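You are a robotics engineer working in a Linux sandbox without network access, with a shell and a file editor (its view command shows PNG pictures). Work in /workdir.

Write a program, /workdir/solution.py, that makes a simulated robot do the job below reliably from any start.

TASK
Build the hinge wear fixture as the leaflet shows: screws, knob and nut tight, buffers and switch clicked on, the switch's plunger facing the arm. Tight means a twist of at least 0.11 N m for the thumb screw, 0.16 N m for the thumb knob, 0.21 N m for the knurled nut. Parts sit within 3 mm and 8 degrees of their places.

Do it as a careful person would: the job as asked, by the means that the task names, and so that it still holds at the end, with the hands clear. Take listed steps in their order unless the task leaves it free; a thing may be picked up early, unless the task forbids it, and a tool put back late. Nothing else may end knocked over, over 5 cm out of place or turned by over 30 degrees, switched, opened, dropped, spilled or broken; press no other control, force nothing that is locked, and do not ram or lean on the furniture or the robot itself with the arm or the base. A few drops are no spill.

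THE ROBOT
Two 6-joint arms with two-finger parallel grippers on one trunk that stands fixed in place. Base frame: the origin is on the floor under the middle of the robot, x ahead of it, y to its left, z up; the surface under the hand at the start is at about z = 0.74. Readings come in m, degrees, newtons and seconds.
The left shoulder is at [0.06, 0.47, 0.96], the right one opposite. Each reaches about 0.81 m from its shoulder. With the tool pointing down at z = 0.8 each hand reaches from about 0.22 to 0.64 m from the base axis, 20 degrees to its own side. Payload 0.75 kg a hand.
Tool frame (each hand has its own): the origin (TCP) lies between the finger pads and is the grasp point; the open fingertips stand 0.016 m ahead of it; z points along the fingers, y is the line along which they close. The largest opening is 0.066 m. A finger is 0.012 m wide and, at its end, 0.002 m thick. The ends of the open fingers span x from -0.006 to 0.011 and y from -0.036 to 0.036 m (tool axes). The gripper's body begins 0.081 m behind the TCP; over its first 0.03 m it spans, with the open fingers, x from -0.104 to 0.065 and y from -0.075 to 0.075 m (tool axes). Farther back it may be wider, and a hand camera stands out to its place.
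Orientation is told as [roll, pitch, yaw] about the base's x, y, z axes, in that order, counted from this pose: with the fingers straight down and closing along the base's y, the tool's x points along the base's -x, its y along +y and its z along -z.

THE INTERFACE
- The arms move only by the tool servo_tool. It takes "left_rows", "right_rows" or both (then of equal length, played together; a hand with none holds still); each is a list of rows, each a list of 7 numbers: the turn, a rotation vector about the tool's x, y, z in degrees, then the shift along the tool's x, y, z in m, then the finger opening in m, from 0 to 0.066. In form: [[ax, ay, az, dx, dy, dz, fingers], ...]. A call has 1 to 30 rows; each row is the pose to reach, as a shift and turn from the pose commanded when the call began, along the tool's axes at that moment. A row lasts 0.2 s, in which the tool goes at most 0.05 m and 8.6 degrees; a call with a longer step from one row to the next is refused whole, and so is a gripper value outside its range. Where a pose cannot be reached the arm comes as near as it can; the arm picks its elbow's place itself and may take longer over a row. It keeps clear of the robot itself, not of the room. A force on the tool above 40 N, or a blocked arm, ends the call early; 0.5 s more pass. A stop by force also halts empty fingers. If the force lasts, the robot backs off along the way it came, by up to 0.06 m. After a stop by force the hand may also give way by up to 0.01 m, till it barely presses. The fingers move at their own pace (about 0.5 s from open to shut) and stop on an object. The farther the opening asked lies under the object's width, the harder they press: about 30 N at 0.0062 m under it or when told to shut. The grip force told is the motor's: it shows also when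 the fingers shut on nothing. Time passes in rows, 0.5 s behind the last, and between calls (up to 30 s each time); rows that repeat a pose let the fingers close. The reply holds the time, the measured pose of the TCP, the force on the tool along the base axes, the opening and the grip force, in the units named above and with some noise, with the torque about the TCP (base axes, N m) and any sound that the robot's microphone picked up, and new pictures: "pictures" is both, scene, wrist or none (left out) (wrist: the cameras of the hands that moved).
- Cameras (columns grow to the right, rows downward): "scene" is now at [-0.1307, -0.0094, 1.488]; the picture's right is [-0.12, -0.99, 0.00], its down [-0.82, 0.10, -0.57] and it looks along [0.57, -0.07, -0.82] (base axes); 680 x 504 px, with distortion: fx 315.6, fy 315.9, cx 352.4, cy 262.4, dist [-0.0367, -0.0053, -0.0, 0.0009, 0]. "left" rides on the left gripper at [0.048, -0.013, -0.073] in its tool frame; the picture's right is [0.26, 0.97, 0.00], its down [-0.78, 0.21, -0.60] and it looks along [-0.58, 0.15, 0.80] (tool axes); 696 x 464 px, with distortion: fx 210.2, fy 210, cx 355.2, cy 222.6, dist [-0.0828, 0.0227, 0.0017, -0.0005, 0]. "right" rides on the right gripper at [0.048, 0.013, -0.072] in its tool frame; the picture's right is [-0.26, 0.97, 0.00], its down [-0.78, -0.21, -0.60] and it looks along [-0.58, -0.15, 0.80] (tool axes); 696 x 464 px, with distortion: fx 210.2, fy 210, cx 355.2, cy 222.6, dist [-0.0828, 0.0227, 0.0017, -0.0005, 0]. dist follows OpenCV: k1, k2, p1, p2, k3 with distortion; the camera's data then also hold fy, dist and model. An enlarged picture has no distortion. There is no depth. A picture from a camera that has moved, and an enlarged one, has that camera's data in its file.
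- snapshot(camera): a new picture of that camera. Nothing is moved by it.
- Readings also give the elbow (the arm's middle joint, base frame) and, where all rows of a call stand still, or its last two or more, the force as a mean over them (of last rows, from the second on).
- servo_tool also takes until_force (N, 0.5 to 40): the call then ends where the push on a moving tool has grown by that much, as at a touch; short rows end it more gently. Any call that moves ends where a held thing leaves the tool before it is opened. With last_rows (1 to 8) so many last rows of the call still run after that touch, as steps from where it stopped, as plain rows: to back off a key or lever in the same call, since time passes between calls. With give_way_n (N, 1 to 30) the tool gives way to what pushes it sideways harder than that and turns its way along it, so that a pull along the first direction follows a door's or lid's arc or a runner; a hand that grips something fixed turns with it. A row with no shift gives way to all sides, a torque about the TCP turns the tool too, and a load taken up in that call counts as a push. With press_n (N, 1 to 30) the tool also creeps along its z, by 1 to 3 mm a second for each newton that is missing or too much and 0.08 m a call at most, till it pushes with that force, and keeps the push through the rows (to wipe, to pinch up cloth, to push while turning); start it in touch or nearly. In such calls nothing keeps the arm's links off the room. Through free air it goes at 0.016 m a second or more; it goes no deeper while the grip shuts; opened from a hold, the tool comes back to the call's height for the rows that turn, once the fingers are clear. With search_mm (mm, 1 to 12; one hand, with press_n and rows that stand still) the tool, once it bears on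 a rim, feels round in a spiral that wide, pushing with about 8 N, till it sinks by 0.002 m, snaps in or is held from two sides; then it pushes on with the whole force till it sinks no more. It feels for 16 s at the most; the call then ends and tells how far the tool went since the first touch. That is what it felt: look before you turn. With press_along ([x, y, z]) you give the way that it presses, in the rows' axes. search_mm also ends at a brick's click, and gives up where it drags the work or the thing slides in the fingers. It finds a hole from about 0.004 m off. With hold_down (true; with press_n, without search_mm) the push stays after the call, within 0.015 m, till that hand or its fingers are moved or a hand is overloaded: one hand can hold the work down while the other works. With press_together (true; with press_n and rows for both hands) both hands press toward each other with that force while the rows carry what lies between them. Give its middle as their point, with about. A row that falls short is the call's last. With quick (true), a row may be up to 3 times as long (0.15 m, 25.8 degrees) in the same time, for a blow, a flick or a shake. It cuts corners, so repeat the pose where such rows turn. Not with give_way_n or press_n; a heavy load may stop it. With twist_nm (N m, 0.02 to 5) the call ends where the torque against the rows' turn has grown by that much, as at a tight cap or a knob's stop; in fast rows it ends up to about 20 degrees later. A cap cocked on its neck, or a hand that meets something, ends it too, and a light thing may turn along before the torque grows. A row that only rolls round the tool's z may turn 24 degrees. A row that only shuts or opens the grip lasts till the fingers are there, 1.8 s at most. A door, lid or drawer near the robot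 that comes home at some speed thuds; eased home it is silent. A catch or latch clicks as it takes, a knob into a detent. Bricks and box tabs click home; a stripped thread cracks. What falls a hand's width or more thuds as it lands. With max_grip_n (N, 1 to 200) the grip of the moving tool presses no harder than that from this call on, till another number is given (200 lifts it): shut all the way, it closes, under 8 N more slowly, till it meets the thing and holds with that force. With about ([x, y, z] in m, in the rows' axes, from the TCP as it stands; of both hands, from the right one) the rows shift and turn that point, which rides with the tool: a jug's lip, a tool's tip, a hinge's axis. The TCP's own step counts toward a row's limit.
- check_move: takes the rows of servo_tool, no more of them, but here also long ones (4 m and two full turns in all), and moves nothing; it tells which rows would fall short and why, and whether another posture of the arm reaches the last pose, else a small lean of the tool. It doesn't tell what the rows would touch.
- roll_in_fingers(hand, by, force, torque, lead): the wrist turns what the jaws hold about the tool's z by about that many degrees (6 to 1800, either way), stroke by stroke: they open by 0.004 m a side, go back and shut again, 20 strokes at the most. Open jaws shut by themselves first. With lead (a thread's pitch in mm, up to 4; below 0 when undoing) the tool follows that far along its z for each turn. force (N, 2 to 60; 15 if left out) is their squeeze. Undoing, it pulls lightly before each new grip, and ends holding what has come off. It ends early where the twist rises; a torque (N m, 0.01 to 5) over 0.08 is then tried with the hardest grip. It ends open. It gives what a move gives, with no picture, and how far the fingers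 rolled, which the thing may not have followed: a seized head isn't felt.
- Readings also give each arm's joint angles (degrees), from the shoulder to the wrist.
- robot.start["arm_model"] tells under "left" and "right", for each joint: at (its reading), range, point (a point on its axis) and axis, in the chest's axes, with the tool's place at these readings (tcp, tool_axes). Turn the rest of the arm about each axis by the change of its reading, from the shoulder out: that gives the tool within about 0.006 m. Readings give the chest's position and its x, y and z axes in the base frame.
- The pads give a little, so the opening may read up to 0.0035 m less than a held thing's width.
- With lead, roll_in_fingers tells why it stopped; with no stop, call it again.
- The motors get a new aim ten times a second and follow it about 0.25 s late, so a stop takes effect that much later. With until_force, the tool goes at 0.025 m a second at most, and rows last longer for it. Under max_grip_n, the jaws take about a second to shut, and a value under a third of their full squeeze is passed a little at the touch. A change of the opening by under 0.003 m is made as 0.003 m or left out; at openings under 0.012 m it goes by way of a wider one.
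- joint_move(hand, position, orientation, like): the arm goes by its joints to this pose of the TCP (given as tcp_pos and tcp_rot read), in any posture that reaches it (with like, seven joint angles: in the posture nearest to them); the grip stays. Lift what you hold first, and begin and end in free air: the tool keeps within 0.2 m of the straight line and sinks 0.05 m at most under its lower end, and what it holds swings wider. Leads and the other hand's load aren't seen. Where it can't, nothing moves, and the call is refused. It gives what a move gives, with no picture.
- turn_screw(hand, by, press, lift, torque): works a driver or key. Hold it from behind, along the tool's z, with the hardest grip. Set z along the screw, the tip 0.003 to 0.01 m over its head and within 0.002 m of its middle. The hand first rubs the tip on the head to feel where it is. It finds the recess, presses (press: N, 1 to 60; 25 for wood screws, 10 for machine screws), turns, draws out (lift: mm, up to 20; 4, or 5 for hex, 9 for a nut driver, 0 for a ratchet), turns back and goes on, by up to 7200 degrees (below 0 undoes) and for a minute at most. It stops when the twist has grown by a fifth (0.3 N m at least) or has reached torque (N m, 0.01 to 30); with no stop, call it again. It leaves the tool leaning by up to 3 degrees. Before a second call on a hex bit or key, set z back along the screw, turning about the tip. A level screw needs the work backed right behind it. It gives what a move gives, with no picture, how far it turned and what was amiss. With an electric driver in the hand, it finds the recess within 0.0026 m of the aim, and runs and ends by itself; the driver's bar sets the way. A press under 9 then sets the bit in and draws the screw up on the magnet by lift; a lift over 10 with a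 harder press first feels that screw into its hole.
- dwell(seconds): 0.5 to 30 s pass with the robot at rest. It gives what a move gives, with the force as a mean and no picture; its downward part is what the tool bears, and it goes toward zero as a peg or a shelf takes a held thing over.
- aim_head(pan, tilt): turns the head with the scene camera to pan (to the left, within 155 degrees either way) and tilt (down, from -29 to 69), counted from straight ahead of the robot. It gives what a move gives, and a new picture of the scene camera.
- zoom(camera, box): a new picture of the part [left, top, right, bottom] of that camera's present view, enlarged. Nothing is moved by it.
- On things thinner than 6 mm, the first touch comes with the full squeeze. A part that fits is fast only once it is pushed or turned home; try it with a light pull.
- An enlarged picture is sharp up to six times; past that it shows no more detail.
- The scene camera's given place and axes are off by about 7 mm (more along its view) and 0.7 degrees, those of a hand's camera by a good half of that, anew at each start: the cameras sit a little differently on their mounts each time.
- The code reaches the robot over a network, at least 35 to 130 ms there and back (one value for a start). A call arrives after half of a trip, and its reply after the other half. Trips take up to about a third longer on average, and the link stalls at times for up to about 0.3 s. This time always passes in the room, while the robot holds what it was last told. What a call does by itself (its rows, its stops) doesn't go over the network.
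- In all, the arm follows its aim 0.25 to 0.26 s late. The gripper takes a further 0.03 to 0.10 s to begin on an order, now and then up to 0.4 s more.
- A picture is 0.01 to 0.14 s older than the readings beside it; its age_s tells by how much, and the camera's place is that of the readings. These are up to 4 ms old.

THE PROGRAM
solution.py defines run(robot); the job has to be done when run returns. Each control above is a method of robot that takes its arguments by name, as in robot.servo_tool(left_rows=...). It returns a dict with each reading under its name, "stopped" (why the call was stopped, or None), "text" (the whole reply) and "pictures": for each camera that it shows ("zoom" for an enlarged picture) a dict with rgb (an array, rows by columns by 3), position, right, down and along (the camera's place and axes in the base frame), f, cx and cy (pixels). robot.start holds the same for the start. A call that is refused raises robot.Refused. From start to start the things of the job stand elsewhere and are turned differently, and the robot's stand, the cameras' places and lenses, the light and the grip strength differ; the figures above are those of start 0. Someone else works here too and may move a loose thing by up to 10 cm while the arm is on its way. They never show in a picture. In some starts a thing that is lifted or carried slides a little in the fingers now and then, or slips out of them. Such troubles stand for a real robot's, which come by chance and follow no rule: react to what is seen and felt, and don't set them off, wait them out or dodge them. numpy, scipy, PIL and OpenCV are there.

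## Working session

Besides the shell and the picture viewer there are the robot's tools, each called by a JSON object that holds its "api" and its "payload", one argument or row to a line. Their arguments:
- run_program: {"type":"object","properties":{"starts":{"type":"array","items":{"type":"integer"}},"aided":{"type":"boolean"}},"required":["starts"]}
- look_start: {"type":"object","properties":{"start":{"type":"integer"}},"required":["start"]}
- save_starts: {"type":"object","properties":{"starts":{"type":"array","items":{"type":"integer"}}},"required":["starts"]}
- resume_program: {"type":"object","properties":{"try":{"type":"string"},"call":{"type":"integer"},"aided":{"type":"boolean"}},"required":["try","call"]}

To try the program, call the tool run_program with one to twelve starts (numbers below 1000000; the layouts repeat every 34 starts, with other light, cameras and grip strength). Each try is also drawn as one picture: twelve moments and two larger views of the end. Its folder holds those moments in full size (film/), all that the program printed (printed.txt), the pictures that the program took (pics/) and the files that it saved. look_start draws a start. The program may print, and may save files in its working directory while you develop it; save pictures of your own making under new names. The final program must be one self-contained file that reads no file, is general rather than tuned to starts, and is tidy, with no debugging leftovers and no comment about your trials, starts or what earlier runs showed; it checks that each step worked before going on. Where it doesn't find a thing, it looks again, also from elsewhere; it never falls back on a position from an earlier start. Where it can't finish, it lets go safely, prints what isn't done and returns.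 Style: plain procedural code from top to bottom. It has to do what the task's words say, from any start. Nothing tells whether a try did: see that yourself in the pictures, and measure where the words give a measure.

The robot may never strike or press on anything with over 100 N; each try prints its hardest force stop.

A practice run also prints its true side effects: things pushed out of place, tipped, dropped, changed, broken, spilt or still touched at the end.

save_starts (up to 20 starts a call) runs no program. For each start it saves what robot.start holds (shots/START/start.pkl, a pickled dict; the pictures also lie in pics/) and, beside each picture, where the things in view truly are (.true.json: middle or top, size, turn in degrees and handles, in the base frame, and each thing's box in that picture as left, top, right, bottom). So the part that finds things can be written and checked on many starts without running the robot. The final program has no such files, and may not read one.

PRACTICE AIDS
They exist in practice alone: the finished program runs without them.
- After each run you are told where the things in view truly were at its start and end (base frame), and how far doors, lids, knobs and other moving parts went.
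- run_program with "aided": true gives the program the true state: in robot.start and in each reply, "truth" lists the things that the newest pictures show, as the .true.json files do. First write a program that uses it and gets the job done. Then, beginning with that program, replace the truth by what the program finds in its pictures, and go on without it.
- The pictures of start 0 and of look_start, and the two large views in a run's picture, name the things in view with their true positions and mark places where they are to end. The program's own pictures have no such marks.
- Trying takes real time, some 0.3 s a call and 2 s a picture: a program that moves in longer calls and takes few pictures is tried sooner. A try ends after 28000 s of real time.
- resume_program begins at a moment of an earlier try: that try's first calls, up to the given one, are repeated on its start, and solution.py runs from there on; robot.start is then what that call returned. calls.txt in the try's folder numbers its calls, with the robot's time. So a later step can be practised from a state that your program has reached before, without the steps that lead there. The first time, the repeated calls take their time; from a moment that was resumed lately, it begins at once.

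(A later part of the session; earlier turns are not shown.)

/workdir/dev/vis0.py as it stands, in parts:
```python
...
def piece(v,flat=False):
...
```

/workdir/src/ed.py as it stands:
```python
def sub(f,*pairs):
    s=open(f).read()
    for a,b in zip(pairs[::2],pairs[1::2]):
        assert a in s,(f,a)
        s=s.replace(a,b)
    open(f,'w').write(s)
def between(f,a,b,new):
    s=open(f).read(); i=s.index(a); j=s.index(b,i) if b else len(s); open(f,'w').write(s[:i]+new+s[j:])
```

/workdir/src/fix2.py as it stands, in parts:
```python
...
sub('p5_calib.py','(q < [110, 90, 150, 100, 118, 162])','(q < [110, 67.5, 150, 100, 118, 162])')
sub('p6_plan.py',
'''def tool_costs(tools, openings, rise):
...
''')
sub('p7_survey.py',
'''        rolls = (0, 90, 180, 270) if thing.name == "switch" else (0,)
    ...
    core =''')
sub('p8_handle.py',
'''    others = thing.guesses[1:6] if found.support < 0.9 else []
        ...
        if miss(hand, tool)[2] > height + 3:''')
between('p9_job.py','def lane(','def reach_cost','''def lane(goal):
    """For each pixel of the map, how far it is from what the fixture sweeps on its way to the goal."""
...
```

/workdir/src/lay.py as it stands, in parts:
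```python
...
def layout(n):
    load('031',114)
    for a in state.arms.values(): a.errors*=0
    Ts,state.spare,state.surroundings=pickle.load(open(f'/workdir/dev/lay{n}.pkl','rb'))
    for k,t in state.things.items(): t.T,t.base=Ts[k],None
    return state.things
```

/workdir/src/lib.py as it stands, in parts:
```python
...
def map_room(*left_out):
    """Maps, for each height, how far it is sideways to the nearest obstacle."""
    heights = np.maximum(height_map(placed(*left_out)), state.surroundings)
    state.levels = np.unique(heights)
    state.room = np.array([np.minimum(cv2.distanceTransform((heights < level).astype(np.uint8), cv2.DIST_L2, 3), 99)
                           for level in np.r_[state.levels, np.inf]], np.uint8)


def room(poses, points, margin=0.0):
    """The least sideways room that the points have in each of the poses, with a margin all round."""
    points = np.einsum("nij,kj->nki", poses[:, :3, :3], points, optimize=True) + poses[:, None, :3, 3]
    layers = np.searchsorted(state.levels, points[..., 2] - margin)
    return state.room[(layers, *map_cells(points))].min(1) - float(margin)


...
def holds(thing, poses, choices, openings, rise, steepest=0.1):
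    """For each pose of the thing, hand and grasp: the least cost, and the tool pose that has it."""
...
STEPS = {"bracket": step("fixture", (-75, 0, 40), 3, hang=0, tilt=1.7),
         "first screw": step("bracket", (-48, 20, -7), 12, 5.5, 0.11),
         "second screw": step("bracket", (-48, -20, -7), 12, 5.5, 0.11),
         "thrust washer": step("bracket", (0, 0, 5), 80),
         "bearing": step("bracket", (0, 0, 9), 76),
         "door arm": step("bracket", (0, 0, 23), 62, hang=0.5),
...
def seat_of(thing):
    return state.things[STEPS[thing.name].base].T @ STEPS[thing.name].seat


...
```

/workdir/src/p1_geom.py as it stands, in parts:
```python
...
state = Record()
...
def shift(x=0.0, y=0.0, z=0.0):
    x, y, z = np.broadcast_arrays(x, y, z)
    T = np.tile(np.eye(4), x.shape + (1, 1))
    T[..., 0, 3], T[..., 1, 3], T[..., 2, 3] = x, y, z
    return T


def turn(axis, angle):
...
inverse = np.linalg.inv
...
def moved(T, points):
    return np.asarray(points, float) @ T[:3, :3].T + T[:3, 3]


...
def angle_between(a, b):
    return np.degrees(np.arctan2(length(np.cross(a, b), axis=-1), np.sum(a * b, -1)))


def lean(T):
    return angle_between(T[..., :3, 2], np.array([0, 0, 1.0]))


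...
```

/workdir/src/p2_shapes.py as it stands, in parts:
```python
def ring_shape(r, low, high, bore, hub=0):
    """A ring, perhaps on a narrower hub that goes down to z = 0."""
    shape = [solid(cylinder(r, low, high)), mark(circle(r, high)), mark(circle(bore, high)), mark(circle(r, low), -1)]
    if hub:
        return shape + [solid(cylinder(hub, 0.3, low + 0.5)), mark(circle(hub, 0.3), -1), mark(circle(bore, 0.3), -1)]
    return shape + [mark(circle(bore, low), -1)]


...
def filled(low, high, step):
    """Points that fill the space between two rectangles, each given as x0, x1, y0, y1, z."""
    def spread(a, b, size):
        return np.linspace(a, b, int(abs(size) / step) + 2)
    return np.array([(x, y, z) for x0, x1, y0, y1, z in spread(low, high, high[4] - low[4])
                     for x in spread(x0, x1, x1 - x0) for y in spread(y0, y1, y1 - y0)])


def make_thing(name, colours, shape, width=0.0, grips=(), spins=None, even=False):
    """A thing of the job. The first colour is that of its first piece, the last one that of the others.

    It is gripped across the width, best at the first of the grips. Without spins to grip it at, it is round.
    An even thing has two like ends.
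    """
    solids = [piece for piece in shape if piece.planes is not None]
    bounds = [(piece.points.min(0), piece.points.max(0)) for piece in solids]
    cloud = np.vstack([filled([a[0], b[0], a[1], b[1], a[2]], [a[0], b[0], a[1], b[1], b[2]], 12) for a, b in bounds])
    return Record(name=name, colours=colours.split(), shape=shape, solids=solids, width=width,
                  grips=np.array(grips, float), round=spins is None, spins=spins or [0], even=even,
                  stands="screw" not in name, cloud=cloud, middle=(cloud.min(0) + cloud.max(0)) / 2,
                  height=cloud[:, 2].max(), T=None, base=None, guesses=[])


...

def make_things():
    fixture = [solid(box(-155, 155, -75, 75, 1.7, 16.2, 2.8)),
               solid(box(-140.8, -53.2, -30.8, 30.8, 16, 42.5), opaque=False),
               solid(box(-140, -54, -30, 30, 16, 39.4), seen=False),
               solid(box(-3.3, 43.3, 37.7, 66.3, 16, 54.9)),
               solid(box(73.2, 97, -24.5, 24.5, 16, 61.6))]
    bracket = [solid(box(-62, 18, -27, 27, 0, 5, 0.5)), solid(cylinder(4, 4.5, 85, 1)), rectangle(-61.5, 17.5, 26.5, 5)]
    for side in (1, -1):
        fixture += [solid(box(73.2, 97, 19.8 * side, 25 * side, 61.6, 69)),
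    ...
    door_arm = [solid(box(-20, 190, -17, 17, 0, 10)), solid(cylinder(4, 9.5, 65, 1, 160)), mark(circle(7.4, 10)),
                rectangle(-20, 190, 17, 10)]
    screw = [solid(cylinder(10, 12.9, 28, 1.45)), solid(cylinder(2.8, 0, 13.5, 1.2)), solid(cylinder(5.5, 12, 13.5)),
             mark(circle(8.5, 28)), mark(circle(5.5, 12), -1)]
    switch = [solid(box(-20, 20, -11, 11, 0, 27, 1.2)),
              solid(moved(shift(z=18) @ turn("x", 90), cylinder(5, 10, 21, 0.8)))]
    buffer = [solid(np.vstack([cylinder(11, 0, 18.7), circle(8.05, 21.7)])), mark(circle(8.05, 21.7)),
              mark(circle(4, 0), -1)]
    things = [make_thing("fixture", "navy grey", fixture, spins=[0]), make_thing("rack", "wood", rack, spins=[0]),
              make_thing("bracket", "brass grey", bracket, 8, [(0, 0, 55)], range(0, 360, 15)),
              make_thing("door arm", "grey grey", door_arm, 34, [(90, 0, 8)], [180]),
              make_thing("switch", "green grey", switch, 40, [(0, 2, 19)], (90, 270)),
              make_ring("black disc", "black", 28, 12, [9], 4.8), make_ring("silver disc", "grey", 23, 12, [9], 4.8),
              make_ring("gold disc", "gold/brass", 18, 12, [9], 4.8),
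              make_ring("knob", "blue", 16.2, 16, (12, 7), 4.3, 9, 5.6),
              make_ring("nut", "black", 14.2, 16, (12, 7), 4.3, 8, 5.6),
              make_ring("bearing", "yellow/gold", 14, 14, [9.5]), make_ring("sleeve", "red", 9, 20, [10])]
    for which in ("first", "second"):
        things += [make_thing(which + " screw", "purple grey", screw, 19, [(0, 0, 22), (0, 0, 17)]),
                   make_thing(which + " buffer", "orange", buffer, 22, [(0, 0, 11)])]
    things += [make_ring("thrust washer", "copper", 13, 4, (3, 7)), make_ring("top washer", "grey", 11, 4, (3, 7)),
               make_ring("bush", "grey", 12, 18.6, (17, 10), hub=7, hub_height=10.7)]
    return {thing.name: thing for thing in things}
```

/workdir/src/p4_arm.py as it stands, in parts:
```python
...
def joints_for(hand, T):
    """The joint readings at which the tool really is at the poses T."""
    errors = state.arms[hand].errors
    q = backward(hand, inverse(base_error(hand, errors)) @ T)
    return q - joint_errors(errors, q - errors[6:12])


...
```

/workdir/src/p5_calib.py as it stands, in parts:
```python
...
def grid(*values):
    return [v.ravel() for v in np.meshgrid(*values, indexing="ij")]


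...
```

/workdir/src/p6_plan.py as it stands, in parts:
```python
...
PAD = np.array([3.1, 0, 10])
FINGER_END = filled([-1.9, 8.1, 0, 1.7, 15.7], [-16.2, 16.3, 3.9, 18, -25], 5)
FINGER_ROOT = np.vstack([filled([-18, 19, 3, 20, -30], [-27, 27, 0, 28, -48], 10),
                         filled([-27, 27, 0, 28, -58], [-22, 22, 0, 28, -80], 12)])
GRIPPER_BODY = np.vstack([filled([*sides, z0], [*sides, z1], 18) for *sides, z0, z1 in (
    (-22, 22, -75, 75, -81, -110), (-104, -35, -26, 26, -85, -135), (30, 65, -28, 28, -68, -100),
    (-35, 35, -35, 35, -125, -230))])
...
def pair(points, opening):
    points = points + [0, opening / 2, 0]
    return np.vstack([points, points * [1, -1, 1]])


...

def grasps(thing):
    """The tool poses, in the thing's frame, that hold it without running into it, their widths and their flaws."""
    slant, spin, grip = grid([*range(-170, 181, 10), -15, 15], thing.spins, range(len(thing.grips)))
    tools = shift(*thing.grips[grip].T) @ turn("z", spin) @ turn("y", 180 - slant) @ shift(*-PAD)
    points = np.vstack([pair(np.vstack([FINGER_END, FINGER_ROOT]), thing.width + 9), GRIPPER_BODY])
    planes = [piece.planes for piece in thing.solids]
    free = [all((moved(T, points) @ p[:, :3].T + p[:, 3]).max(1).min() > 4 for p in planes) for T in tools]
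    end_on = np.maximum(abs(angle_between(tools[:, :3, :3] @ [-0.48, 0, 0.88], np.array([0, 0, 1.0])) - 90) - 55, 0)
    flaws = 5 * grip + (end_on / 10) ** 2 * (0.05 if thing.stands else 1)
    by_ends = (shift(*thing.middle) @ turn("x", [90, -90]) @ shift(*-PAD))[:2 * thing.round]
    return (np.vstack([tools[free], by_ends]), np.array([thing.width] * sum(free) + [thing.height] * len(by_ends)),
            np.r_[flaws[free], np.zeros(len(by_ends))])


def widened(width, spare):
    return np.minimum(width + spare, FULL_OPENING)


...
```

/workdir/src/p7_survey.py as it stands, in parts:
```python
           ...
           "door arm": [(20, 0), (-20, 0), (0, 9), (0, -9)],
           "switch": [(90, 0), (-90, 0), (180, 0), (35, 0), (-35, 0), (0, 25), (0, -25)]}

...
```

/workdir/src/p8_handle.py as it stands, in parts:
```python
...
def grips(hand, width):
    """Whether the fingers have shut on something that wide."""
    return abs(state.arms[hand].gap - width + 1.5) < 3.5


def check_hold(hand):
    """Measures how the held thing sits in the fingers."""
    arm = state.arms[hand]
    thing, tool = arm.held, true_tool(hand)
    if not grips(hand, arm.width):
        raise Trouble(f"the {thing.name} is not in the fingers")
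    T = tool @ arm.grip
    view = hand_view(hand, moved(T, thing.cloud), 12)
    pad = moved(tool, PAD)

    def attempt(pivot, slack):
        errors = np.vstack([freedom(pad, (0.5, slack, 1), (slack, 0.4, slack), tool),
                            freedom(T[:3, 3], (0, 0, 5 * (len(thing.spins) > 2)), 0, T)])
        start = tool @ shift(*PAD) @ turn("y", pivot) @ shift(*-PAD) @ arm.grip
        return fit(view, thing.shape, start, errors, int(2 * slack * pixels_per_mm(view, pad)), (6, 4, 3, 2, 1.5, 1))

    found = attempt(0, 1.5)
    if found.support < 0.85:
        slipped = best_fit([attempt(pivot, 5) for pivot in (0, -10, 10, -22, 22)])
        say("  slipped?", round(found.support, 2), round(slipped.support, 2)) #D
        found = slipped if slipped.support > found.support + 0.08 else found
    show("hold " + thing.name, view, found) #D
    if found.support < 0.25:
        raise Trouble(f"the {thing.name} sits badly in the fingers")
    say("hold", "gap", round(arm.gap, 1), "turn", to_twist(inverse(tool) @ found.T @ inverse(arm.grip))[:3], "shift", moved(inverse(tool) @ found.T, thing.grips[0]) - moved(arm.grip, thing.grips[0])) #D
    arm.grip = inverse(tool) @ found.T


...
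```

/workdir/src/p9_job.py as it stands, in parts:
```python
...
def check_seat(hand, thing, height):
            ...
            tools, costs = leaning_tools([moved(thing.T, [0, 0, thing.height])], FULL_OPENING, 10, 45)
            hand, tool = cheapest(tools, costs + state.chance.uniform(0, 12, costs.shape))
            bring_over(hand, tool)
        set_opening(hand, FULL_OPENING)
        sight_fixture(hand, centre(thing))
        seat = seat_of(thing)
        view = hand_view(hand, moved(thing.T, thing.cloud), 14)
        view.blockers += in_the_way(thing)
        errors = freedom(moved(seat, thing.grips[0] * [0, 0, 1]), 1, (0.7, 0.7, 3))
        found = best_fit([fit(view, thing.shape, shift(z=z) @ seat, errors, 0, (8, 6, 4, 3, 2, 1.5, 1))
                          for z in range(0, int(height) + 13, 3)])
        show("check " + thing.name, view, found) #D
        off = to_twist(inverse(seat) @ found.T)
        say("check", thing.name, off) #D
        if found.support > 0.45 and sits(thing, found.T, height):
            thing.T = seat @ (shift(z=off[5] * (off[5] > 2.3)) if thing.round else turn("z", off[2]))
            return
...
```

```bash
cd /workdir/src; cat debug.py x12.py x11.py dry.py lay.py off.py ed.py
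```

```text
import pickle, time, sys
from PIL import Image
np.set_printoptions(precision=2, suppress=True, linewidth=220)
LOG = []
TEXT = []
VIEWS = {}
T0 = time.time()
state.shown = 0
def say(*a):
    TEXT.append(f"[{getattr(state,'calls',0)}|{time.time()-T0:.0f}s] " + " ".join(str(x) for x in a))
def log(kind, *a):
    if kind == "send":
        r = a[2]
        LOG.append((kind, a[0], a[1], {k: v for k, v in r.items() if k not in ("pictures", "text")}))
        if r["stopped"]: say("STOPPED", r["stopped"])
        for l in r["text"].split("\n"):
            if not l.startswith(("time", "left_", "right_", "left joints", "right joints", "chest", "head pan", "stop")): say("TEXT", l[:200])
def drawn(view, *founds):
    im = view.rgb.copy()
    for found in founds:
        if found is not None and found.count:
            for u, w in zip(project(view, found.edges.points), found.weights):
                cv2.circle(im, tuple(int(a) for a in u * 16), 14, (0, 255, 0) if w > 0.5 else (255, 0, 0), -1, cv2.LINE_AA, 4)
    return im
def show(name, view, *founds):
    im = drawn(view, *founds)
    text = f"{getattr(state,'calls',0)} {name} " + " ".join(f"{f.support:.2f}/{f.count}" for f in founds if f is not None)
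    cv2.putText(im, text, (4, 20), 0, 0.7, (255, 0, 255), 2)
    state.shown += 1
    VIEWS[state.shown] = cv2.imencode(".jpg", im[..., ::-1], [1, 85])[1]
    say("view", state.shown, text)
    LOG.append(("view", name, state.calls, view.T, view.f, view.centre, [f and f.T for f in founds], {h: (a.q, a.gap) for h, a in state.arms.items()}))
class Counted:
    def __init__(self, robot):
        self.robot, self.start, self.Refused = robot, robot.start, robot.Refused
        state.calls = getattr(state, "calls", 0)
    def __getattr__(self, name):
        def call(**k):
            r = getattr(self.robot, name)(**k)
            state.calls += 1
            if "truth" in r and r["truth"]: state.truth = r["truth"]
            return r
        return call
def checkpoint(name):
    keep = {k: v for k, v in vars(state).items() if k not in ("robot", "reply", "raw", "room", "report", "truth")}
    keep["surroundings"] = cv2.imencode(".png", np.uint16(state.surroundings))[1]; keep["spare"] = cv2.imencode(".png", np.uint8(np.minimum(state.spare, 99)))[1]
    keep["arms"] = {h: Record(**{**vars(a), "lens": Record(rgb=np.zeros(a.lens.rgb.shape[:2] + (0,)), f=a.lens.f, centre=a.lens.centre, T=a.lens.T)}) for h, a in state.arms.items()}
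    pickle.dump(keep, open(f"ck_{state.calls}.pkl", "wb"))
    say("checkpoint", name, state.calls)
    if name.startswith("mounted") and getattr(state, "truth", None): say("truth", [(t["name"][:12], [round(1000 * z - 740) for z in t["foot_top_z"]], round(1000 * t["centre"][2] - 740), t["tilt"]) for t in state.truth if t["foot_top_z"][0] > 0.77])
    dump()
def restore(robot, path):
    vars(state).update(pickle.load(open(path, "rb")))
    state.robot = robot; state.setbacks = 0; state.chance = getattr(state, "chance", np.random.default_rng(0))
    state.surroundings = np.float32(cv2.imdecode(state.surroundings, -1)); state.spare = np.float32(cv2.imdecode(state.spare, -1))
    if "left_tcp_pos" in robot.start: take_readings(robot.start)
def dump():
    pickle.dump(VIEWS, open("views.pkl", "wb"))
    pickle.dump(LOG, open("log.pkl", "wb")); open("say.txt", "w").write("\n".join(TEXT) + "\n")
def truth_pose(name, k=0):
    t = [t for t in state.truth if t["name"] == name][k]
    return shift(t["centre"][0] * 1000, t["centre"][1] * 1000, t["foot_top_z"][0] * 1000 - 740) @ turn("z", t["yaw"])


NAMES = {"hinge fixture": "fixture", "pin bracket": "bracket", "thrust bearing": "bearing", "flanged bush": "bush", "spacer sleeve": "sleeve",
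         "black load disc": "black disc", "silver load disc": "silver disc", "gold load disc": "gold disc", "thumb knob": "knob", "knurled nut": "nut", "count switch": "switch"}
def truth_things(truth):
    out = {}
    for t in truth:
        name = NAMES.get(t["name"], t["name"])
        if name == "thumb screw": name = "second screw" if "first screw" in out else "first screw"
        if name not in state.things: continue
        th = state.things[name]
        T = shift(t["centre"][0] * 1000, t["centre"][1] * 1000, t["centre"][2] * 1000 - 740) @ turn("z", t["yaw"]) @ turn("y", t["tilt"]) @ shift(*-th.middle)
        if t["tilt"] == 0: T[2, 3] = t["foot_top_z"][0] * 1000 - 740
        out[name] = T
    return out
def scene_look(name, point, half=120):
    p = state.robot.snapshot(camera="scene")["pictures"]["scene"] if not hasattr(state, "scene") else None
    if p: state.scene = make_view(p["rgb"], told_pose(p), p["f"], (p["cx"], p["cy"]))
    c = project(state.scene, np.array(point, float)); r = half * pixels_per_mm(state.scene, point)
    show(name, zoomed("scene", [c[0] - r, c[1] - r * .74, c[0] + r, c[1] + r * .74]))
def tell(r):
    say("  ->", r["stopped"], "|", " / ".join(l for l in r["text"].split("\n") if not any(k in l for k in ("_tcp", "angles", "elbow", "chest", "head pan")) and not l.startswith(state.quiet))[:700])
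    return r
state.quiet = "right"
def resume(robot, run, call):
    import glob
    restore(robot, glob.glob(f"/workdir/runs/{run}{'' if '_' in run else '_*'}/ck_{call}.pkl")[0]); state.shown = 0
    fresh = make_things()
    for n, t in state.things.items():
        for k, v in vars(fresh[n]).items():
            if k not in ("T", "base", "guesses", "fast"): setattr(t, k, v)
    return state.things
def show_table(v):
    im = v.rgb.copy()
    for t in placed():
        M = inverse(v.T) @ t.T
        for u in project(v, moved(t.T, outline(t.shape, inverse(M)[:3, 3], 3 / v.f)[0])): cv2.circle(im, tuple(int(a) for a in u * 16), 10, (255, 0, 0) if t.name != 'sleeve' else (0, 255, 255), -1, cv2.LINE_AA, 4)
    state.shown += 1
    VIEWS[state.shown] = cv2.imencode(".jpg", im[..., ::-1], [1, 88])[1]
    R = dict(state.report)
    say("view", state.shown, "table; missing", [t.name for t in state.things.values() if t.T is None], "weak", [(t.name, R[t.name][0, 0].round(2)) for t in placed() if not t.base and t.name in R and len(R[t.name]) and R[t.name][0, 0] < 1.3], "odd", [(t.name, round(float(lean(t.T))), round(float(t.T[2, 3]))) for t in placed() if not t.base and (abs(lean(t.T) - 90 * (not t.stands)) > 5)])
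def experiment(robot):
    whole(robot)
def experiment(robot):
    th = resume(robot, "031", 176)
    for name in list(STEPS)[14:]:
        mount(state.things[name]); checkpoint("mounted " + name)
from off import *
import lib
N=[0,1,2,3,4,5,7,8,12,13,17,18]
def dfetch(thing,seat,rise,aside=False):
    for _ in range(7):
        m=route(thing,seat,rise,aside)
        if not m.final: thing.T=m.place
        if m.final or aside: return m
    raise Trouble('loop')
for n in [int(a) for a in sys.argv[1:]] or N:
    load('031',114); t0=time.time()
    for a in state.arms.values(): a.errors*=0
    Ts,state.spare,state.surroundings=pickle.load(open(f'/workdir/dev/lay{n}.pkl','rb')); spare=state.spare.copy()
    for k,t in state.things.items(): t.T,t.base=Ts[k],None
    TEXT.clear()
    try:
        goal=working_place(); F=state.fixture
        print(n,'from',to_twist(F.T)[2:5].round(),round(reach_cost(F.T),1),'to',to_twist(goal)[2:5].round(),round(reach_cost(goal),1))
        if reach_cost(F.T)>=reach_cost(goal)+3:
            distances=lane(goal); berths={name: 55 if name == "switch" else 10 for name in STEPS}
            for t in sorted([t for t in placed() if least_under(t,distances)<berths.get(t.name,0)],key=lambda t:berths[t.name]-t.height):
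                state.spare[distances<berths[t.name]+8]=0
                dfetch(t,goal@on_fixture(t),60,True)
            map_room()
            near=-np.sign(F.T[0,1]); hook,grip=HANDS if near<0 else HANDS[::-1]
            for hand,point in ((grip,(128.1,near*50,44)),(hook,(-103,near*20,39.5))):
                t=pulling_tool(hand,moved(F.T,point),(moved(goal,point)-moved(F.T,point))*[1,1,0],hand==hook); say('route pull',hand,(180-lean(t)).round(),heading(t[:3,2]).round())
            move_fixture(goal); state.spare=spare
        for name,task in STEPS.items():
            t=state.things[name]
            dfetch(t,shift(z=max(task.stop,3))@seat_of(t),task.depth+20-task.stop)
            t.base=state.things[task.base]; t.T=seat_of(t)
    except Trouble as e: say('route TROUBLE',e)
    import re
    out=[]
    first_pull=min([i for i,l in enumerate(TEXT) if 'pull' in l]+[99])
    for n2,l in enumerate(TEXT):
        l=l.split('route ')[1]; l=re.sub(r'grip \[.*?\] costs','',l); l=re.sub(r'\s+',' ',l).replace('tilt ','').replace('.0 ',' ')
        nums=[float(x) for x in re.findall(r'[\d.]+',l.split('[')[-1])] if 'pull' not in l and 'TROUBLE' not in l else [9]
        if ('final' not in l and not (n2<first_pull)) or max(nums)>4: out.append(l)
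    print('   ',' | '.join(out),round(time.time()-t0),flush=True)
from off import *
def layout(n):
    load('031',114)
    for a in state.arms.values(): a.errors*=0
    Ts,state.spare,state.surroundings=pickle.load(open(f'/workdir/dev/lay{n}.pkl','rb'))
    for k,t in state.things.items(): t.T,t.base=Ts[k],None
    return state.things
from lib import *
def load(run,call):
    r=Record(start={}); return resume(r,run,call)
def sub(f,*pairs):
    s=open(f).read()
    for a,b in zip(pairs[::2],pairs[1::2]):
        assert a in s,(f,a)
        s=s.replace(a,b)
    open(f,'w').write(s)
def between(f,a,b,new):
    s=open(f).read(); i=s.index(a); j=s.index(b,i) if b else len(s); open(f,'w').write(s[:i]+new+s[j:])
```

```bash
cd /workdir/src; timeout 500 python dry.py 1 2 17 18
```

```text
1 from [-87. 626.  77.] 405.0 to [-90. 400.  70.] 0.0
    door arm left [765. 400. 0.] 10 10 [0.2 0.2 7.8] | sleeve left [500. 260. 0.] 0 0 [0. 0. 6.38] | knob left [560. 280. 0.] 0 0 [0.01 0. 6.67] | nut left [540. 340. 0.] 10 10 [0.06 0.06 7.2 ] | bearing left [360. 260. 0.] 0 0 [0. 0. 6.56] | silver disc right [ 400. -140. 0.] 0 0 [0. 0. 6.22] | switch right [ 582.5 -224.33 0. ] 15 15 [0.22 0.14 8.32] | pull right 30 75.0 | pull left 20 -90.0 | second screw left [540. 426. 9.5] 0 0 [ 0.06 0. 11.37] | TROUBLE there is no way to take the switch to its place 12
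2 from [-95. 589.  49.] 405.0 to [-90. 420.  50.] 0.0
    door arm left [602.5 426.39 0. ] 10 10 [0.23 0.06 7.52] | first screw left [320. 254. 9.5] 10 10 [ 0.19 0.2 11.4 ] | knob left [500. 440. 0.] 10 10 [0.06 0.06 7.58] | gold disc right [ 400. -160. 0.] 0 0 [0. 0. 6.18] | pull right 20 90.0 | pull left 10 -60.0 | second screw left [400. 506. 9.5] 10 10 [ 0.1 0.07 11.08] | bush left [500. 370.7 12. ] 50 40 [ 1.75 1. 11.15] | switch right [ 322.5 -164.33 0. ] 0 0 [ 0.01 0. 16.89] | switch left [580. 195. 0.] 30 30 [0.74 0.56 8.76] 14
17 from [-90. 505.  50.] 108.0 to [-90. 420.  50.] 0.0
    door arm left [502.5 426.39 0. ] 10 10 [0.64 0.06 7.54] | bearing left [440. 260. 0.] 0 0 [0. 0. 6.35] | switch right [ 437.5 -195.67 0. ] 0 0 [0. 0. 8.19] | pull right 0 -90.0 | pull left 0 -90.0 | second screw left [533. 247.88 9.5 ] 30 30 [ 0.56 0.56 11.23] | switch right [ 317.5 -195.67 0. ] 0 0 [ 0. 0. 17.86] | switch left [542.5 224.33 0. ] 40 40 [1.04 1. 8.85] 11
18 from [-78. 562.  57.] 207.0 to [-90. 420.  50.] 0.0
    door arm left [582.5 306.39 0. ] 0 0 [0. 0. 7.71] | nut right [ 420. -160. 0.] 0 0 [0. 0. 6.41] | switch right [ 357.5 -195.67 0. ] 0 0 [0. 0. 8.08] | pull right 20 90.0 | pull left 0 -90.0 | second screw left [466. 520. 9.5] 0 0 [ 4. 0. 11.03] | switch right [ 317.5 -195.67 0. ] 0 0 [ 0. 0. 17.96] | switch left [557.5 195.67 0. ] 40 40 [1.04 1.01 8.82] 10
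```

View /workdir/start0/pics/000_scene.png

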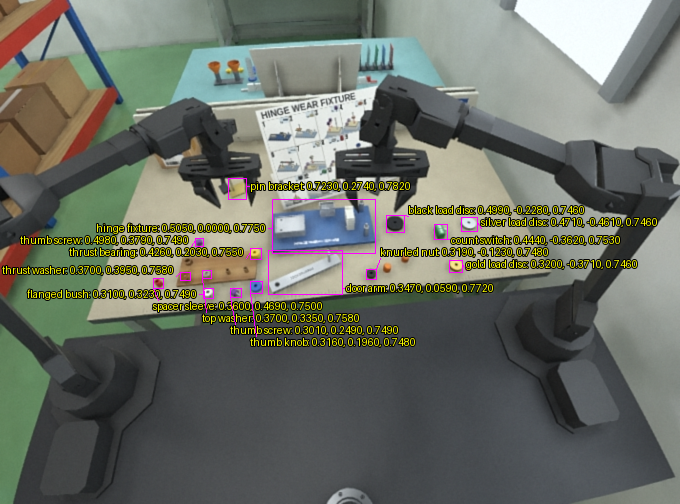

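```bash
cd /workdir/src; cp -r /workdir/src /tmp/src_before_fix3 2>/dev/null; cat > fix3.py <<'EOF'
from ed import *
between('p2_shapes.py','def make_thing(','def make_things():','''def grip_at(point, width, flaw=0, spins=(0,)):
    """A place to grip a thing: the pads' middle, the width there, what it costs, the turns about the thing's z."""
    return Record(point=np.array(point, float), width=width, flaw=flaw, spins=spins)


def make_thing(name, colours, shape, grips=(), is_round=False, even=False):
    """A thing of the job. The first colour is that of its first piece, the last one that of the others.

    An even thing has two like ends.
    """
    solids = [piece for piece in shape if piece.planes is not None]
    bounds = [(piece.points.min(0), piece.points.max(0)) for piece in solids]
    cloud = np.vstack([filled([a[0], b[0], a[1], b[1], a[2]], [a[0], b[0], a[1], b[1], b[2]], 12) for a, b in bounds])
    return Record(name=name, colours=colours.split(), shape=shape, solids=solids, grips=grips,
                  width=grips[0].width if grips else 0, round=is_round, even=even, stands="screw" not in name,
                  cloud=cloud, middle=(cloud.min(0) + cloud.max(0)) / 2, height=cloud[:, 2].max(),
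                  T=None, base=None, guesses=[])


def round_grips(width, heights):
    return [grip_at((0, 0, z), width, 5 * k) for k, z in enumerate(heights)]


def make_ring(name, colour, r, height, grip_heights, bore=4.55, hub=0, hub_height=0):
    shape = ring_shape(r, hub_height + 0.3, height - 0.3, bore, hub)
    ring = make_thing(name, colour, shape, round_grips(2 * r, grip_heights), True, even=not hub)
    ring.height = height
    return ring


''')
sub('p2_shapes.py','''    things = [make_thing("fixture", "navy grey", fixture, spins=[0]), make_thing("rack", "wood", rack, spins=[0]),
              make_thing("bracket", "brass grey", bracket, 8, [(0, 0, 55)], range(0, 360, 15)),
              make_thing("door arm", "grey grey", door_arm, 34, [(90, 0, 8)], [180]),
              make_thing("switch", "green grey", switch, 40, [(0, 2, 19)], (90, 270)),
''','''    switch_grips = [grip_at((0, 2, 19), 40, 0, (90, 270))] + [grip_at((x, 0, 23), 22, 2, (0, 180)) for x in (-14.5, 14.5)]
    things = [make_thing("fixture", "navy grey", fixture), make_thing("rack", "wood", rack),
              make_thing("bracket", "brass grey", bracket, [grip_at((0, 0, 55), 8, 0, range(0, 360, 15))]),
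              make_thing("door arm", "grey grey", door_arm, [grip_at((90, 0, 8), 34, 0, [180])]),
              make_thing("switch", "green grey", switch, switch_grips),
''','''make_thing(which + " screw", "purple grey", screw, 19, [(0, 0, 22), (0, 0, 17)]),''','''make_thing(which + " screw", "purple grey", screw, round_grips(19, (22, 17)), True),''',
'''make_thing(which + " buffer", "orange", buffer, 22, [(0, 0, 11)])]''','''make_thing(which + " buffer", "orange", buffer, round_grips(22, [11]), True)]''')
between('p6_plan.py','def grasps(thing):','def widened(','''def grasps(thing):
    """The tool poses, in the thing's frame, that hold it without running into it, their widths and their flaws."""
    found, planes = [], [piece.planes for piece in thing.solids]
    for grip in thing.grips:
        slant, spin = grid([*range(-170, 181, 10), -15, 15], grip.spins)
        points = np.vstack([pair(np.vstack([FINGER_END, FINGER_ROOT]), grip.width + 9), GRIPPER_BODY])
        for T in shift(*grip.point) @ turn("z", spin) @ turn("y", 180 - slant) @ shift(*-PAD):
            if all((moved(T, points) @ p[:, :3].T + p[:, 3]).max(1).min() > 3.5 for p in planes):
                end_on = max(abs(angle_between(T[:3, :3] @ [-0.48, 0, 0.88], np.array([0, 0, 1.0])) - 90) - 55, 0)
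                found.append((T, grip.width, grip.flaw + (end_on / 10) ** 2 * (0.05 if thing.stands else 1)))
    if thing.round:
        found += [(shift(*thing.middle) @ turn("x", side) @ shift(*-PAD), thing.height, 0) for side in (90, -90)]
    return [np.array(column) for column in zip(*found)]


''')
sub('p8_handle.py','5 * (len(thing.spins) > 2)','5 * (thing.name == "bracket")','moved(inverse(tool) @ found.T, thing.grips[0]) - moved(arm.grip, thing.grips[0])','moved(inverse(tool) @ found.T, thing.grips[0].point) - moved(arm.grip, thing.grips[0].point)')
sub('p9_job.py','thing.grips[0] * [0, 0, 1]','thing.grips[0].point * [0, 0, 1]')
sub('p7_survey.py','(35, 0), (-35, 0), (0, 25), (0, -25)]}','(35, 0), (-35, 0), (0, 25), (0, -25), (0, 90), (0, -90)]}')
EOF
python fix3.py && python build.py x12.py && grep -n "spins\|\.grips" p*.py | cut -c1-160; timeout 550 python dry.py
```

```text
p2_shapes.py:30:def grip_at(point, width, flaw=0, spins=(0,)):
p2_shapes.py:32:    return Record(point=np.array(point, float), width=width, flaw=flaw, spins=spins)
p6_plan.py:95:    for grip in thing.grips:
p6_plan.py:96:        slant, spin = grid([*range(-170, 181, 10), -15, 15], grip.spins)
p6_plan.py:113:    spins = turn("z", np.arange(0, 360, 15) if thing.round else [0])
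p6_plan.py:114:    tools = poses[:, None, None] @ spins[:, None] @ choices
p8_handle.py:151:    say("hold", "gap", round(arm.gap, 1), "turn", to_twist(inverse(tool) @ found.T @ inverse(arm.grip))[:3], "shift", moved(inverse(tool) @ fou
p9_job.py:271:        errors = freedom(moved(seat, thing.grips[0].point * [0, 0, 1]), 1, (0.7, 0.7, 3))
p9_job.py:292:    opening, spins = thing.width + 7, np.arange(-150, 151, 5)
p9_job.py:296:    tools = tools[abs(angles - spins[:, None]).argmin(1)]
p9_job.py:299:    tool, first, last = tools[blocked[k]], spins[blocked[k]], spins[blocked[k + 1] - 2]
0 from [-90. 505.  -0.] 207.0 to [-90. 420.   0.] 0.0
    door arm right [ 662.5 -413.61 0. ] 10 10 [0.06 0.06 8.01] | second buffer right [ 360. -300. 0.] 0 0 [0. 0. 6.46] | pull right 0 -90.0 | pull left 0 -90.0 | bracket left [638. 280. 0.] 30 30 [0.56 0.56 6.31] 10
1 from [-87. 626.  77.] 405.0 to [-90. 400.  70.] 0.0
    door arm left [765. 400. 0.] 10 10 [0.2 0.2 7.8] | sleeve left [500. 260. 0.] 0 0 [0. 0. 6.38] | knob left [560. 280. 0.] 0 0 [0.01 0. 6.67] | nut left [540. 340. 0.] 10 10 [0.06 0.06 7.2 ] | bearing left [360. 260. 0.] 0 0 [0. 0. 6.56] | silver disc right [ 400. -140. 0.] 0 0 [0. 0. 6.22] | switch right [ 582.5 -224.33 0. ] 15 15 [0.22 0.14 8.32] | pull right 30 75.0 | pull left 20 -90.0 | second screw left [540. 426. 9.5] 0 0 [ 0.06 0. 11.37] | switch right [ 355.67 -202.5 0. ] 0 0 [ 0. 0. 22.13] | switch left [544.33 317.5 0. ] 50 50 [4.23 2. 7.91] 15
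2 from [-95. 589.  49.] 405.0 to [-90. 420.  50.] 0.0
    door arm left [602.5 426.39 0. ] 10 10 [0.23 0.06 7.52] | first screw left [320. 254. 9.5] 10 10 [ 0.19 0.2 11.4 ] | knob left [500. 440. 0.] 10 10 [0.06 0.06 7.58] | gold disc right [ 400. -160. 0.] 0 0 [0. 0. 6.18] | pull right 20 90.0 | pull left 10 -60.0 | second screw left [400. 506. 9.5] 10 10 [ 0.1 0.07 11.08] | bush left [500. 370.7 12. ] 50 40 [ 1.75 1. 11.15] | switch right [ 322.5 -164.33 0. ] 0 0 [ 0.01 0. 16.89] | switch left [580. 195. 0.] 30 30 [0.74 0.56 8.76] 15
3 from [-90. 505. -50.] 207.1 to [-90. 410. -50.] 0.0
    door arm right [ 473.61 -362.5 0. ] 0 0 [0. 0. 7.27] | first buffer right [ 420. -400. 0.] 0 0 [0. 0. 6.89] | pull right 0 -90.0 | pull left 10 -90.0 7
4 from [ 90. 560.  63.] 396.0 to [ 90. 400.  60.] 0.0
    door arm left [597.5 406.39 0. ] 10 10 [0.1 0.06 7.24] | nut left [540. 260. 0.] 15 15 [0.14 0.14 7.39] | gold disc right [ 480. -180. 0.] 0 0 [0. 0. 8.24] | switch left [637.5 344.33 0. ] 10 10 [0.06 0.06 7.54] | pull left 0 -90.0 | pull right 30 90.0 | bracket left [598. 200. 0.] 30 30 [0.59 0.56 6.45] | second screw left final 30 60 [0.56 4.92 0. ] | thrust washer left final 10 10 [0.06 5.78 0. ] | second buffer right [520. 0. 0.] 20 20 [0.25 0.55 8.7 ] 12
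5 from [-90. 505.  -0.] 207.0 to [-90. 420.   0.] 0.0
    door arm right [ 542.5 -373.61 0. ] 0 0 [0.05 0.03 7.16] | black disc right [ 380. -220. 0.] 0 0 [0. 0. 6.6] | pull right 0 -90.0 | pull left 0 -90.0 | first screw left [580. 206. 9.5] 15 0 [ 1.87 0. 10.9 ] | second screw left [493. 247.88 9.5 ] 0 0 [ 0. 0. 11.66] 9
7 from [102. 571.  50.] 396.0 to [ 90. 410.  50.] 0.0
    door arm left [693.61 477.5 0. ] 0 0 [0. 0. 7.69] | black disc right [ 360. -160. 0.] 0 0 [0. 0. 8.15] | gold disc left [340. 260. 0.] 10 10 [0.07 0.06 7.17] | pull left 0 -90.0 | pull right 30 75.0 | second screw left [560. 346. 9.5] 40 50 [ 5. 1.57 14.15] | second screw left final 30 60 [0.56 4.77 0. ] | thrust washer left final 15 15 [0.14 5.84 0. ] | second buffer right [540. 0. 0.] 30 30 [0.56 0.59 9. ] 10
8 from [ 93. 622.  51.] 405.0 to [ 90. 410.  50.] 0.0
    door arm left [573.61 642.5 0. ] 0 0 [0. 0. 8.12] | bearing left [620. 380. 0.] 0 0 [0. 0. 7.13] | switch right [ 382.5 -204.33 0. ] 0 0 [0. 0. 7.56] | pull left 10 -90.0 | pull right 30 60.0 | second screw left final 30 60 [0.56 4.77 0. ] | thrust washer left final 15 15 [0.14 5.84 0. ] | second buffer right [540. 0. 0.] 30 30 [0.56 0.59 8.55] 9
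12 from [ 80. 575.  71.] 396.0 to [ 90. 400.  60.] 0.0
    door arm left [685. 420. 0.] 0 0 [0. 0. 7.5] | pull left 0 -90.0 | pull right 30 90.0 | first screw left [386. 520. 9.5] 15 0 [ 1.82 0. 11.16] | second screw left final 30 60 [1.92 7.07 0. ] | thrust washer left final 10 10 [0.06 5.78 0. ] | second buffer right [520. 0. 0.] 20 20 [0.25 0.55 8.55] 9
13 from [-90. 605. -50.] 405.0 to [-90. 450. -30.] 0.4
    door arm right [ 420. -545. 0.] 0 0 [0. 0. 7.22] | bush left [580. 240. 0.] 0 0 [0. 0. 6.74] | switch right [ 482.5 -335.67 0. ] 0 0 [0. 0. 6.91] | pull right 0 -90.0 | pull left 30 -75.0 | first screw left [620. 346. 9.5] 15 0 [ 1.82 0. 11.02] 9
17 from [-90. 505.  50.] 108.0 to [-90. 420.  50.] 0.0
    door arm left [502.5 426.39 0. ] 10 10 [0.64 0.06 7.54] | bearing left [440. 260. 0.] 0 0 [0. 0. 6.35] | switch right [ 437.5 -195.67 0. ] 0 0 [0. 0. 8.19] | pull right 0 -90.0 | pull left 0 -90.0 | second screw left [533. 247.88 9.5 ] 30 30 [ 0.56 0.56 11.23] | switch right [ 317.5 -195.67 0. ] 0 0 [ 0. 0. 17.86] | switch left [542.5 224.33 0. ] 40 40 [1.04 1. 8.85] 11
18 from [-78. 562.  57.] 207.0 to [-90. 420.  50.] 0.0
    door arm left [582.5 306.39 0. ] 0 0 [0. 0. 7.71] | nut right [ 420. -160. 0.] 0 0 [0. 0. 6.41] | switch right [ 357.5 -195.67 0. ] 0 0 [0. 0. 8.08] | pull right 20 90.0 | pull left 0 -90.0 | second screw left [466. 520. 9.5] 0 0 [ 4. 0. 11.03] | switch right [ 317.5 -195.67 0. ] 0 0 [ 0. 0. 17.96] | switch left [557.5 195.67 0. ] 40 40 [1.04 1.01 8.82] 10
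```

```bash
cd /workdir/src; cat > /tmp/sw.py <<'EOF'
from lay import *
th=layout(2)
F=state.fixture
for X,Y in ((420,50),(400,70),(410,20),(420,0)):
    F.T=shift(X,Y)@turn("z",-90)
    for name,task in STEPS.items():
        t=th[name]
        if name=="switch": break
        t.base=th[task.base]; t.T=seat_of(t)
    for n in ("first buffer","second buffer","switch","rack"): th[n].T=None
    t=th["switch"]; map_room(t)
    ch,w,fl=grasps(t)
    seat=shift(z=3)@seat_of(t)
    tools=seat@ch
    print(X,Y,len(ch))
    for k in range(len(ch)):
        T=tools[k]
        if 180-lean(T)<55 and T[1,2]>=-0.01 and (T[0,2]>-0.01) and (X,Y)==(420,50):
            q=joints_for("right",T); q2=joints_for("right",shift(z=27)@T)
            o=w[k]+6
            print(w[k],moved(ch[k],PAD),T[:3,2],T[:3,0].round(1),q.round(),q2[2].round(),room(T[None],pair(FINGER_END,o)),room(T[None],pair(FINGER_ROOT,o),2),room(T[None],GRIPPER_BODY,7))
    c,_=holds(t,seat[None],ch,widened(w,6),27)
    c=c.reshape(2,-1); print('best',c.min(1),w[c.argmin(1)])
EOF
PYTHONPATH=$PYTHONPATH:/workdir/src python /tmp/sw.py
```

```text
420 50 122
40 [ 0.  2. 19.] [ 0.77 -0.   -0.64] [ 0.6 -0.   0.8] [ 63.  58.  56. -57.  54. -86.] 56.0 [0.] [-2.] [-7.]
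40 [ 0.  2. 19.] [ 0.64 -0.   -0.77] [ 0.8 -0.   0.6] [  61.   59.   50.  -42.   57. -100.] 49.0 [1.] [-2.] [-7.]
40 [ 0.  2. 19.] [ 0.5  -0.   -0.87] [ 0.9 -0.   0.5] [  58.   62.   40.  -28.   64. -112.] 38.0 [6.] [-2.] [3.]
40 [ 0.  2. 19.] [ 0.34 -0.   -0.94] [ 0.9 -0.   0.3] [nan nan nan nan nan nan] nan [10.] [-2.] [38.]
40 [ 0.  2. 19.] [ 0.17 -0.   -0.98] [ 1.  -0.   0.2] [nan nan nan nan nan nan] nan [17.] [4.] [92.]
40 [ 0.  2. 19.] [ 0.  0. -1.] [-1.  0. -0.] [nan nan nan nan nan nan] nan [26.] [18.] [92.]
40 [ 0.  2. 19.] [-0.  0. -1.] [ 1. -0. -0.] [nan nan nan nan nan nan] nan [24.] [11.] [92.]
40 [ 0.  2. 19.] [ 0.17 -0.   -0.98] [-1.  -0.  -0.2] [nan nan nan nan nan nan] nan [22.] [8.] [31.]
40 [ 0.  2. 19.] [ 0.34  0.   -0.94] [-0.9  0.  -0.3] [nan nan nan nan nan nan] nan [15.] [0.] [14.]
40 [ 0.  2. 19.] [ 0.5   0.   -0.87] [-0.9 -0.  -0.5] [ 58.  63.  37. -28.  66.  66.] 36.0 [12.] [-2.] [16.]
40 [ 0.  2. 19.] [ 0.64  0.   -0.77] [-0.8 -0.  -0.6] [ 61.  59.  49. -41.  58.  79.] 48.0 [7.] [-2.] [-2.]
40 [ 0.  2. 19.] [ 0.77  0.   -0.64] [-0.6 -0.  -0.8] [ 63.  58.  55. -57.  55.  93.] 55.0 [2.] [-2.] [-2.]
40 [ 0.  2. 19.] [ 0.26 -0.   -0.97] [ 1.  -0.   0.3] [nan nan nan nan nan nan] nan [13.] [-1.] [64.]
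40 [ 0.  2. 19.] [ 0.26  0.   -0.97] [-1.  -0.  -0.3] [nan nan nan nan nan nan] nan [20.] [3.] [17.]
22 [-14.5   0.   23. ] [-0.    0.17 -0.98] [-0.   1.   0.2] [nan nan nan nan nan nan] nan [17.] [25.] [92.]
22 [-14.5   0.   23. ] [ 0. -0. -1.] [-0.  1. -0.] [nan nan nan nan nan nan] nan [17.] [40.] [92.]
22 [-14.5   0.   23. ] [ 0.  0. -1.] [-0. -1. -0.] [nan nan nan nan nan nan] nan [17.] [38.] [92.]
22 [-14.5   0.   23. ] [ 0.    0.17 -0.98] [-0.  -1.  -0.2] [nan nan nan nan nan nan] nan [17.] [31.] [92.]
22 [-14.5   0.   23. ] [ 0.    0.34 -0.94] [-0.  -0.9 -0.3] [nan nan nan nan nan nan] nan [17.] [19.] [2.]
22 [-14.5   0.   23. ] [ 0.    0.26 -0.97] [-0.  -1.  -0.3] [nan nan nan nan nan nan] nan [17.] [27.] [2.]
22 [14.5  0.  23. ] [-0.    0.77 -0.64] [-0.   0.6  0.8] [38. 50. 72. 64. 42. 84.] 72.0 [0.] [-2.] [4.]
22 [14.5  0.  23. ] [-0.    0.17 -0.98] [-0.   1.   0.2] [nan nan nan nan nan nan] nan [14.] [-2.] [92.]
22 [14.5  0.  23. ] [ 0. -0. -1.] [-0.  1. -0.] [nan nan nan nan nan nan] nan [17.] [12.] [92.]
22 [14.5  0.  23. ] [ 0.  0. -1.] [-0. -1. -0.] [nan nan nan nan nan nan] nan [17.] [18.] [92.]
22 [14.5  0.  23. ] [ 0.    0.17 -0.98] [-0.  -1.  -0.2] [nan nan nan nan nan nan] nan [17.] [3.] [92.]
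22 [14.5  0.  23. ] [ 0.    0.77 -0.64] [-0.  -0.6 -0.8] [ 38.  50.  71.  63.  42. -95.] 71.0 [0.] [-2.] [0.]
best [0.06  inf] [22 40]
400 70 122
best [ 0. inf] [22 40]
410 20 122
best [0.15 3.66] [22 22]
420 0 122
best [ inf 1.28] [40 22]
```

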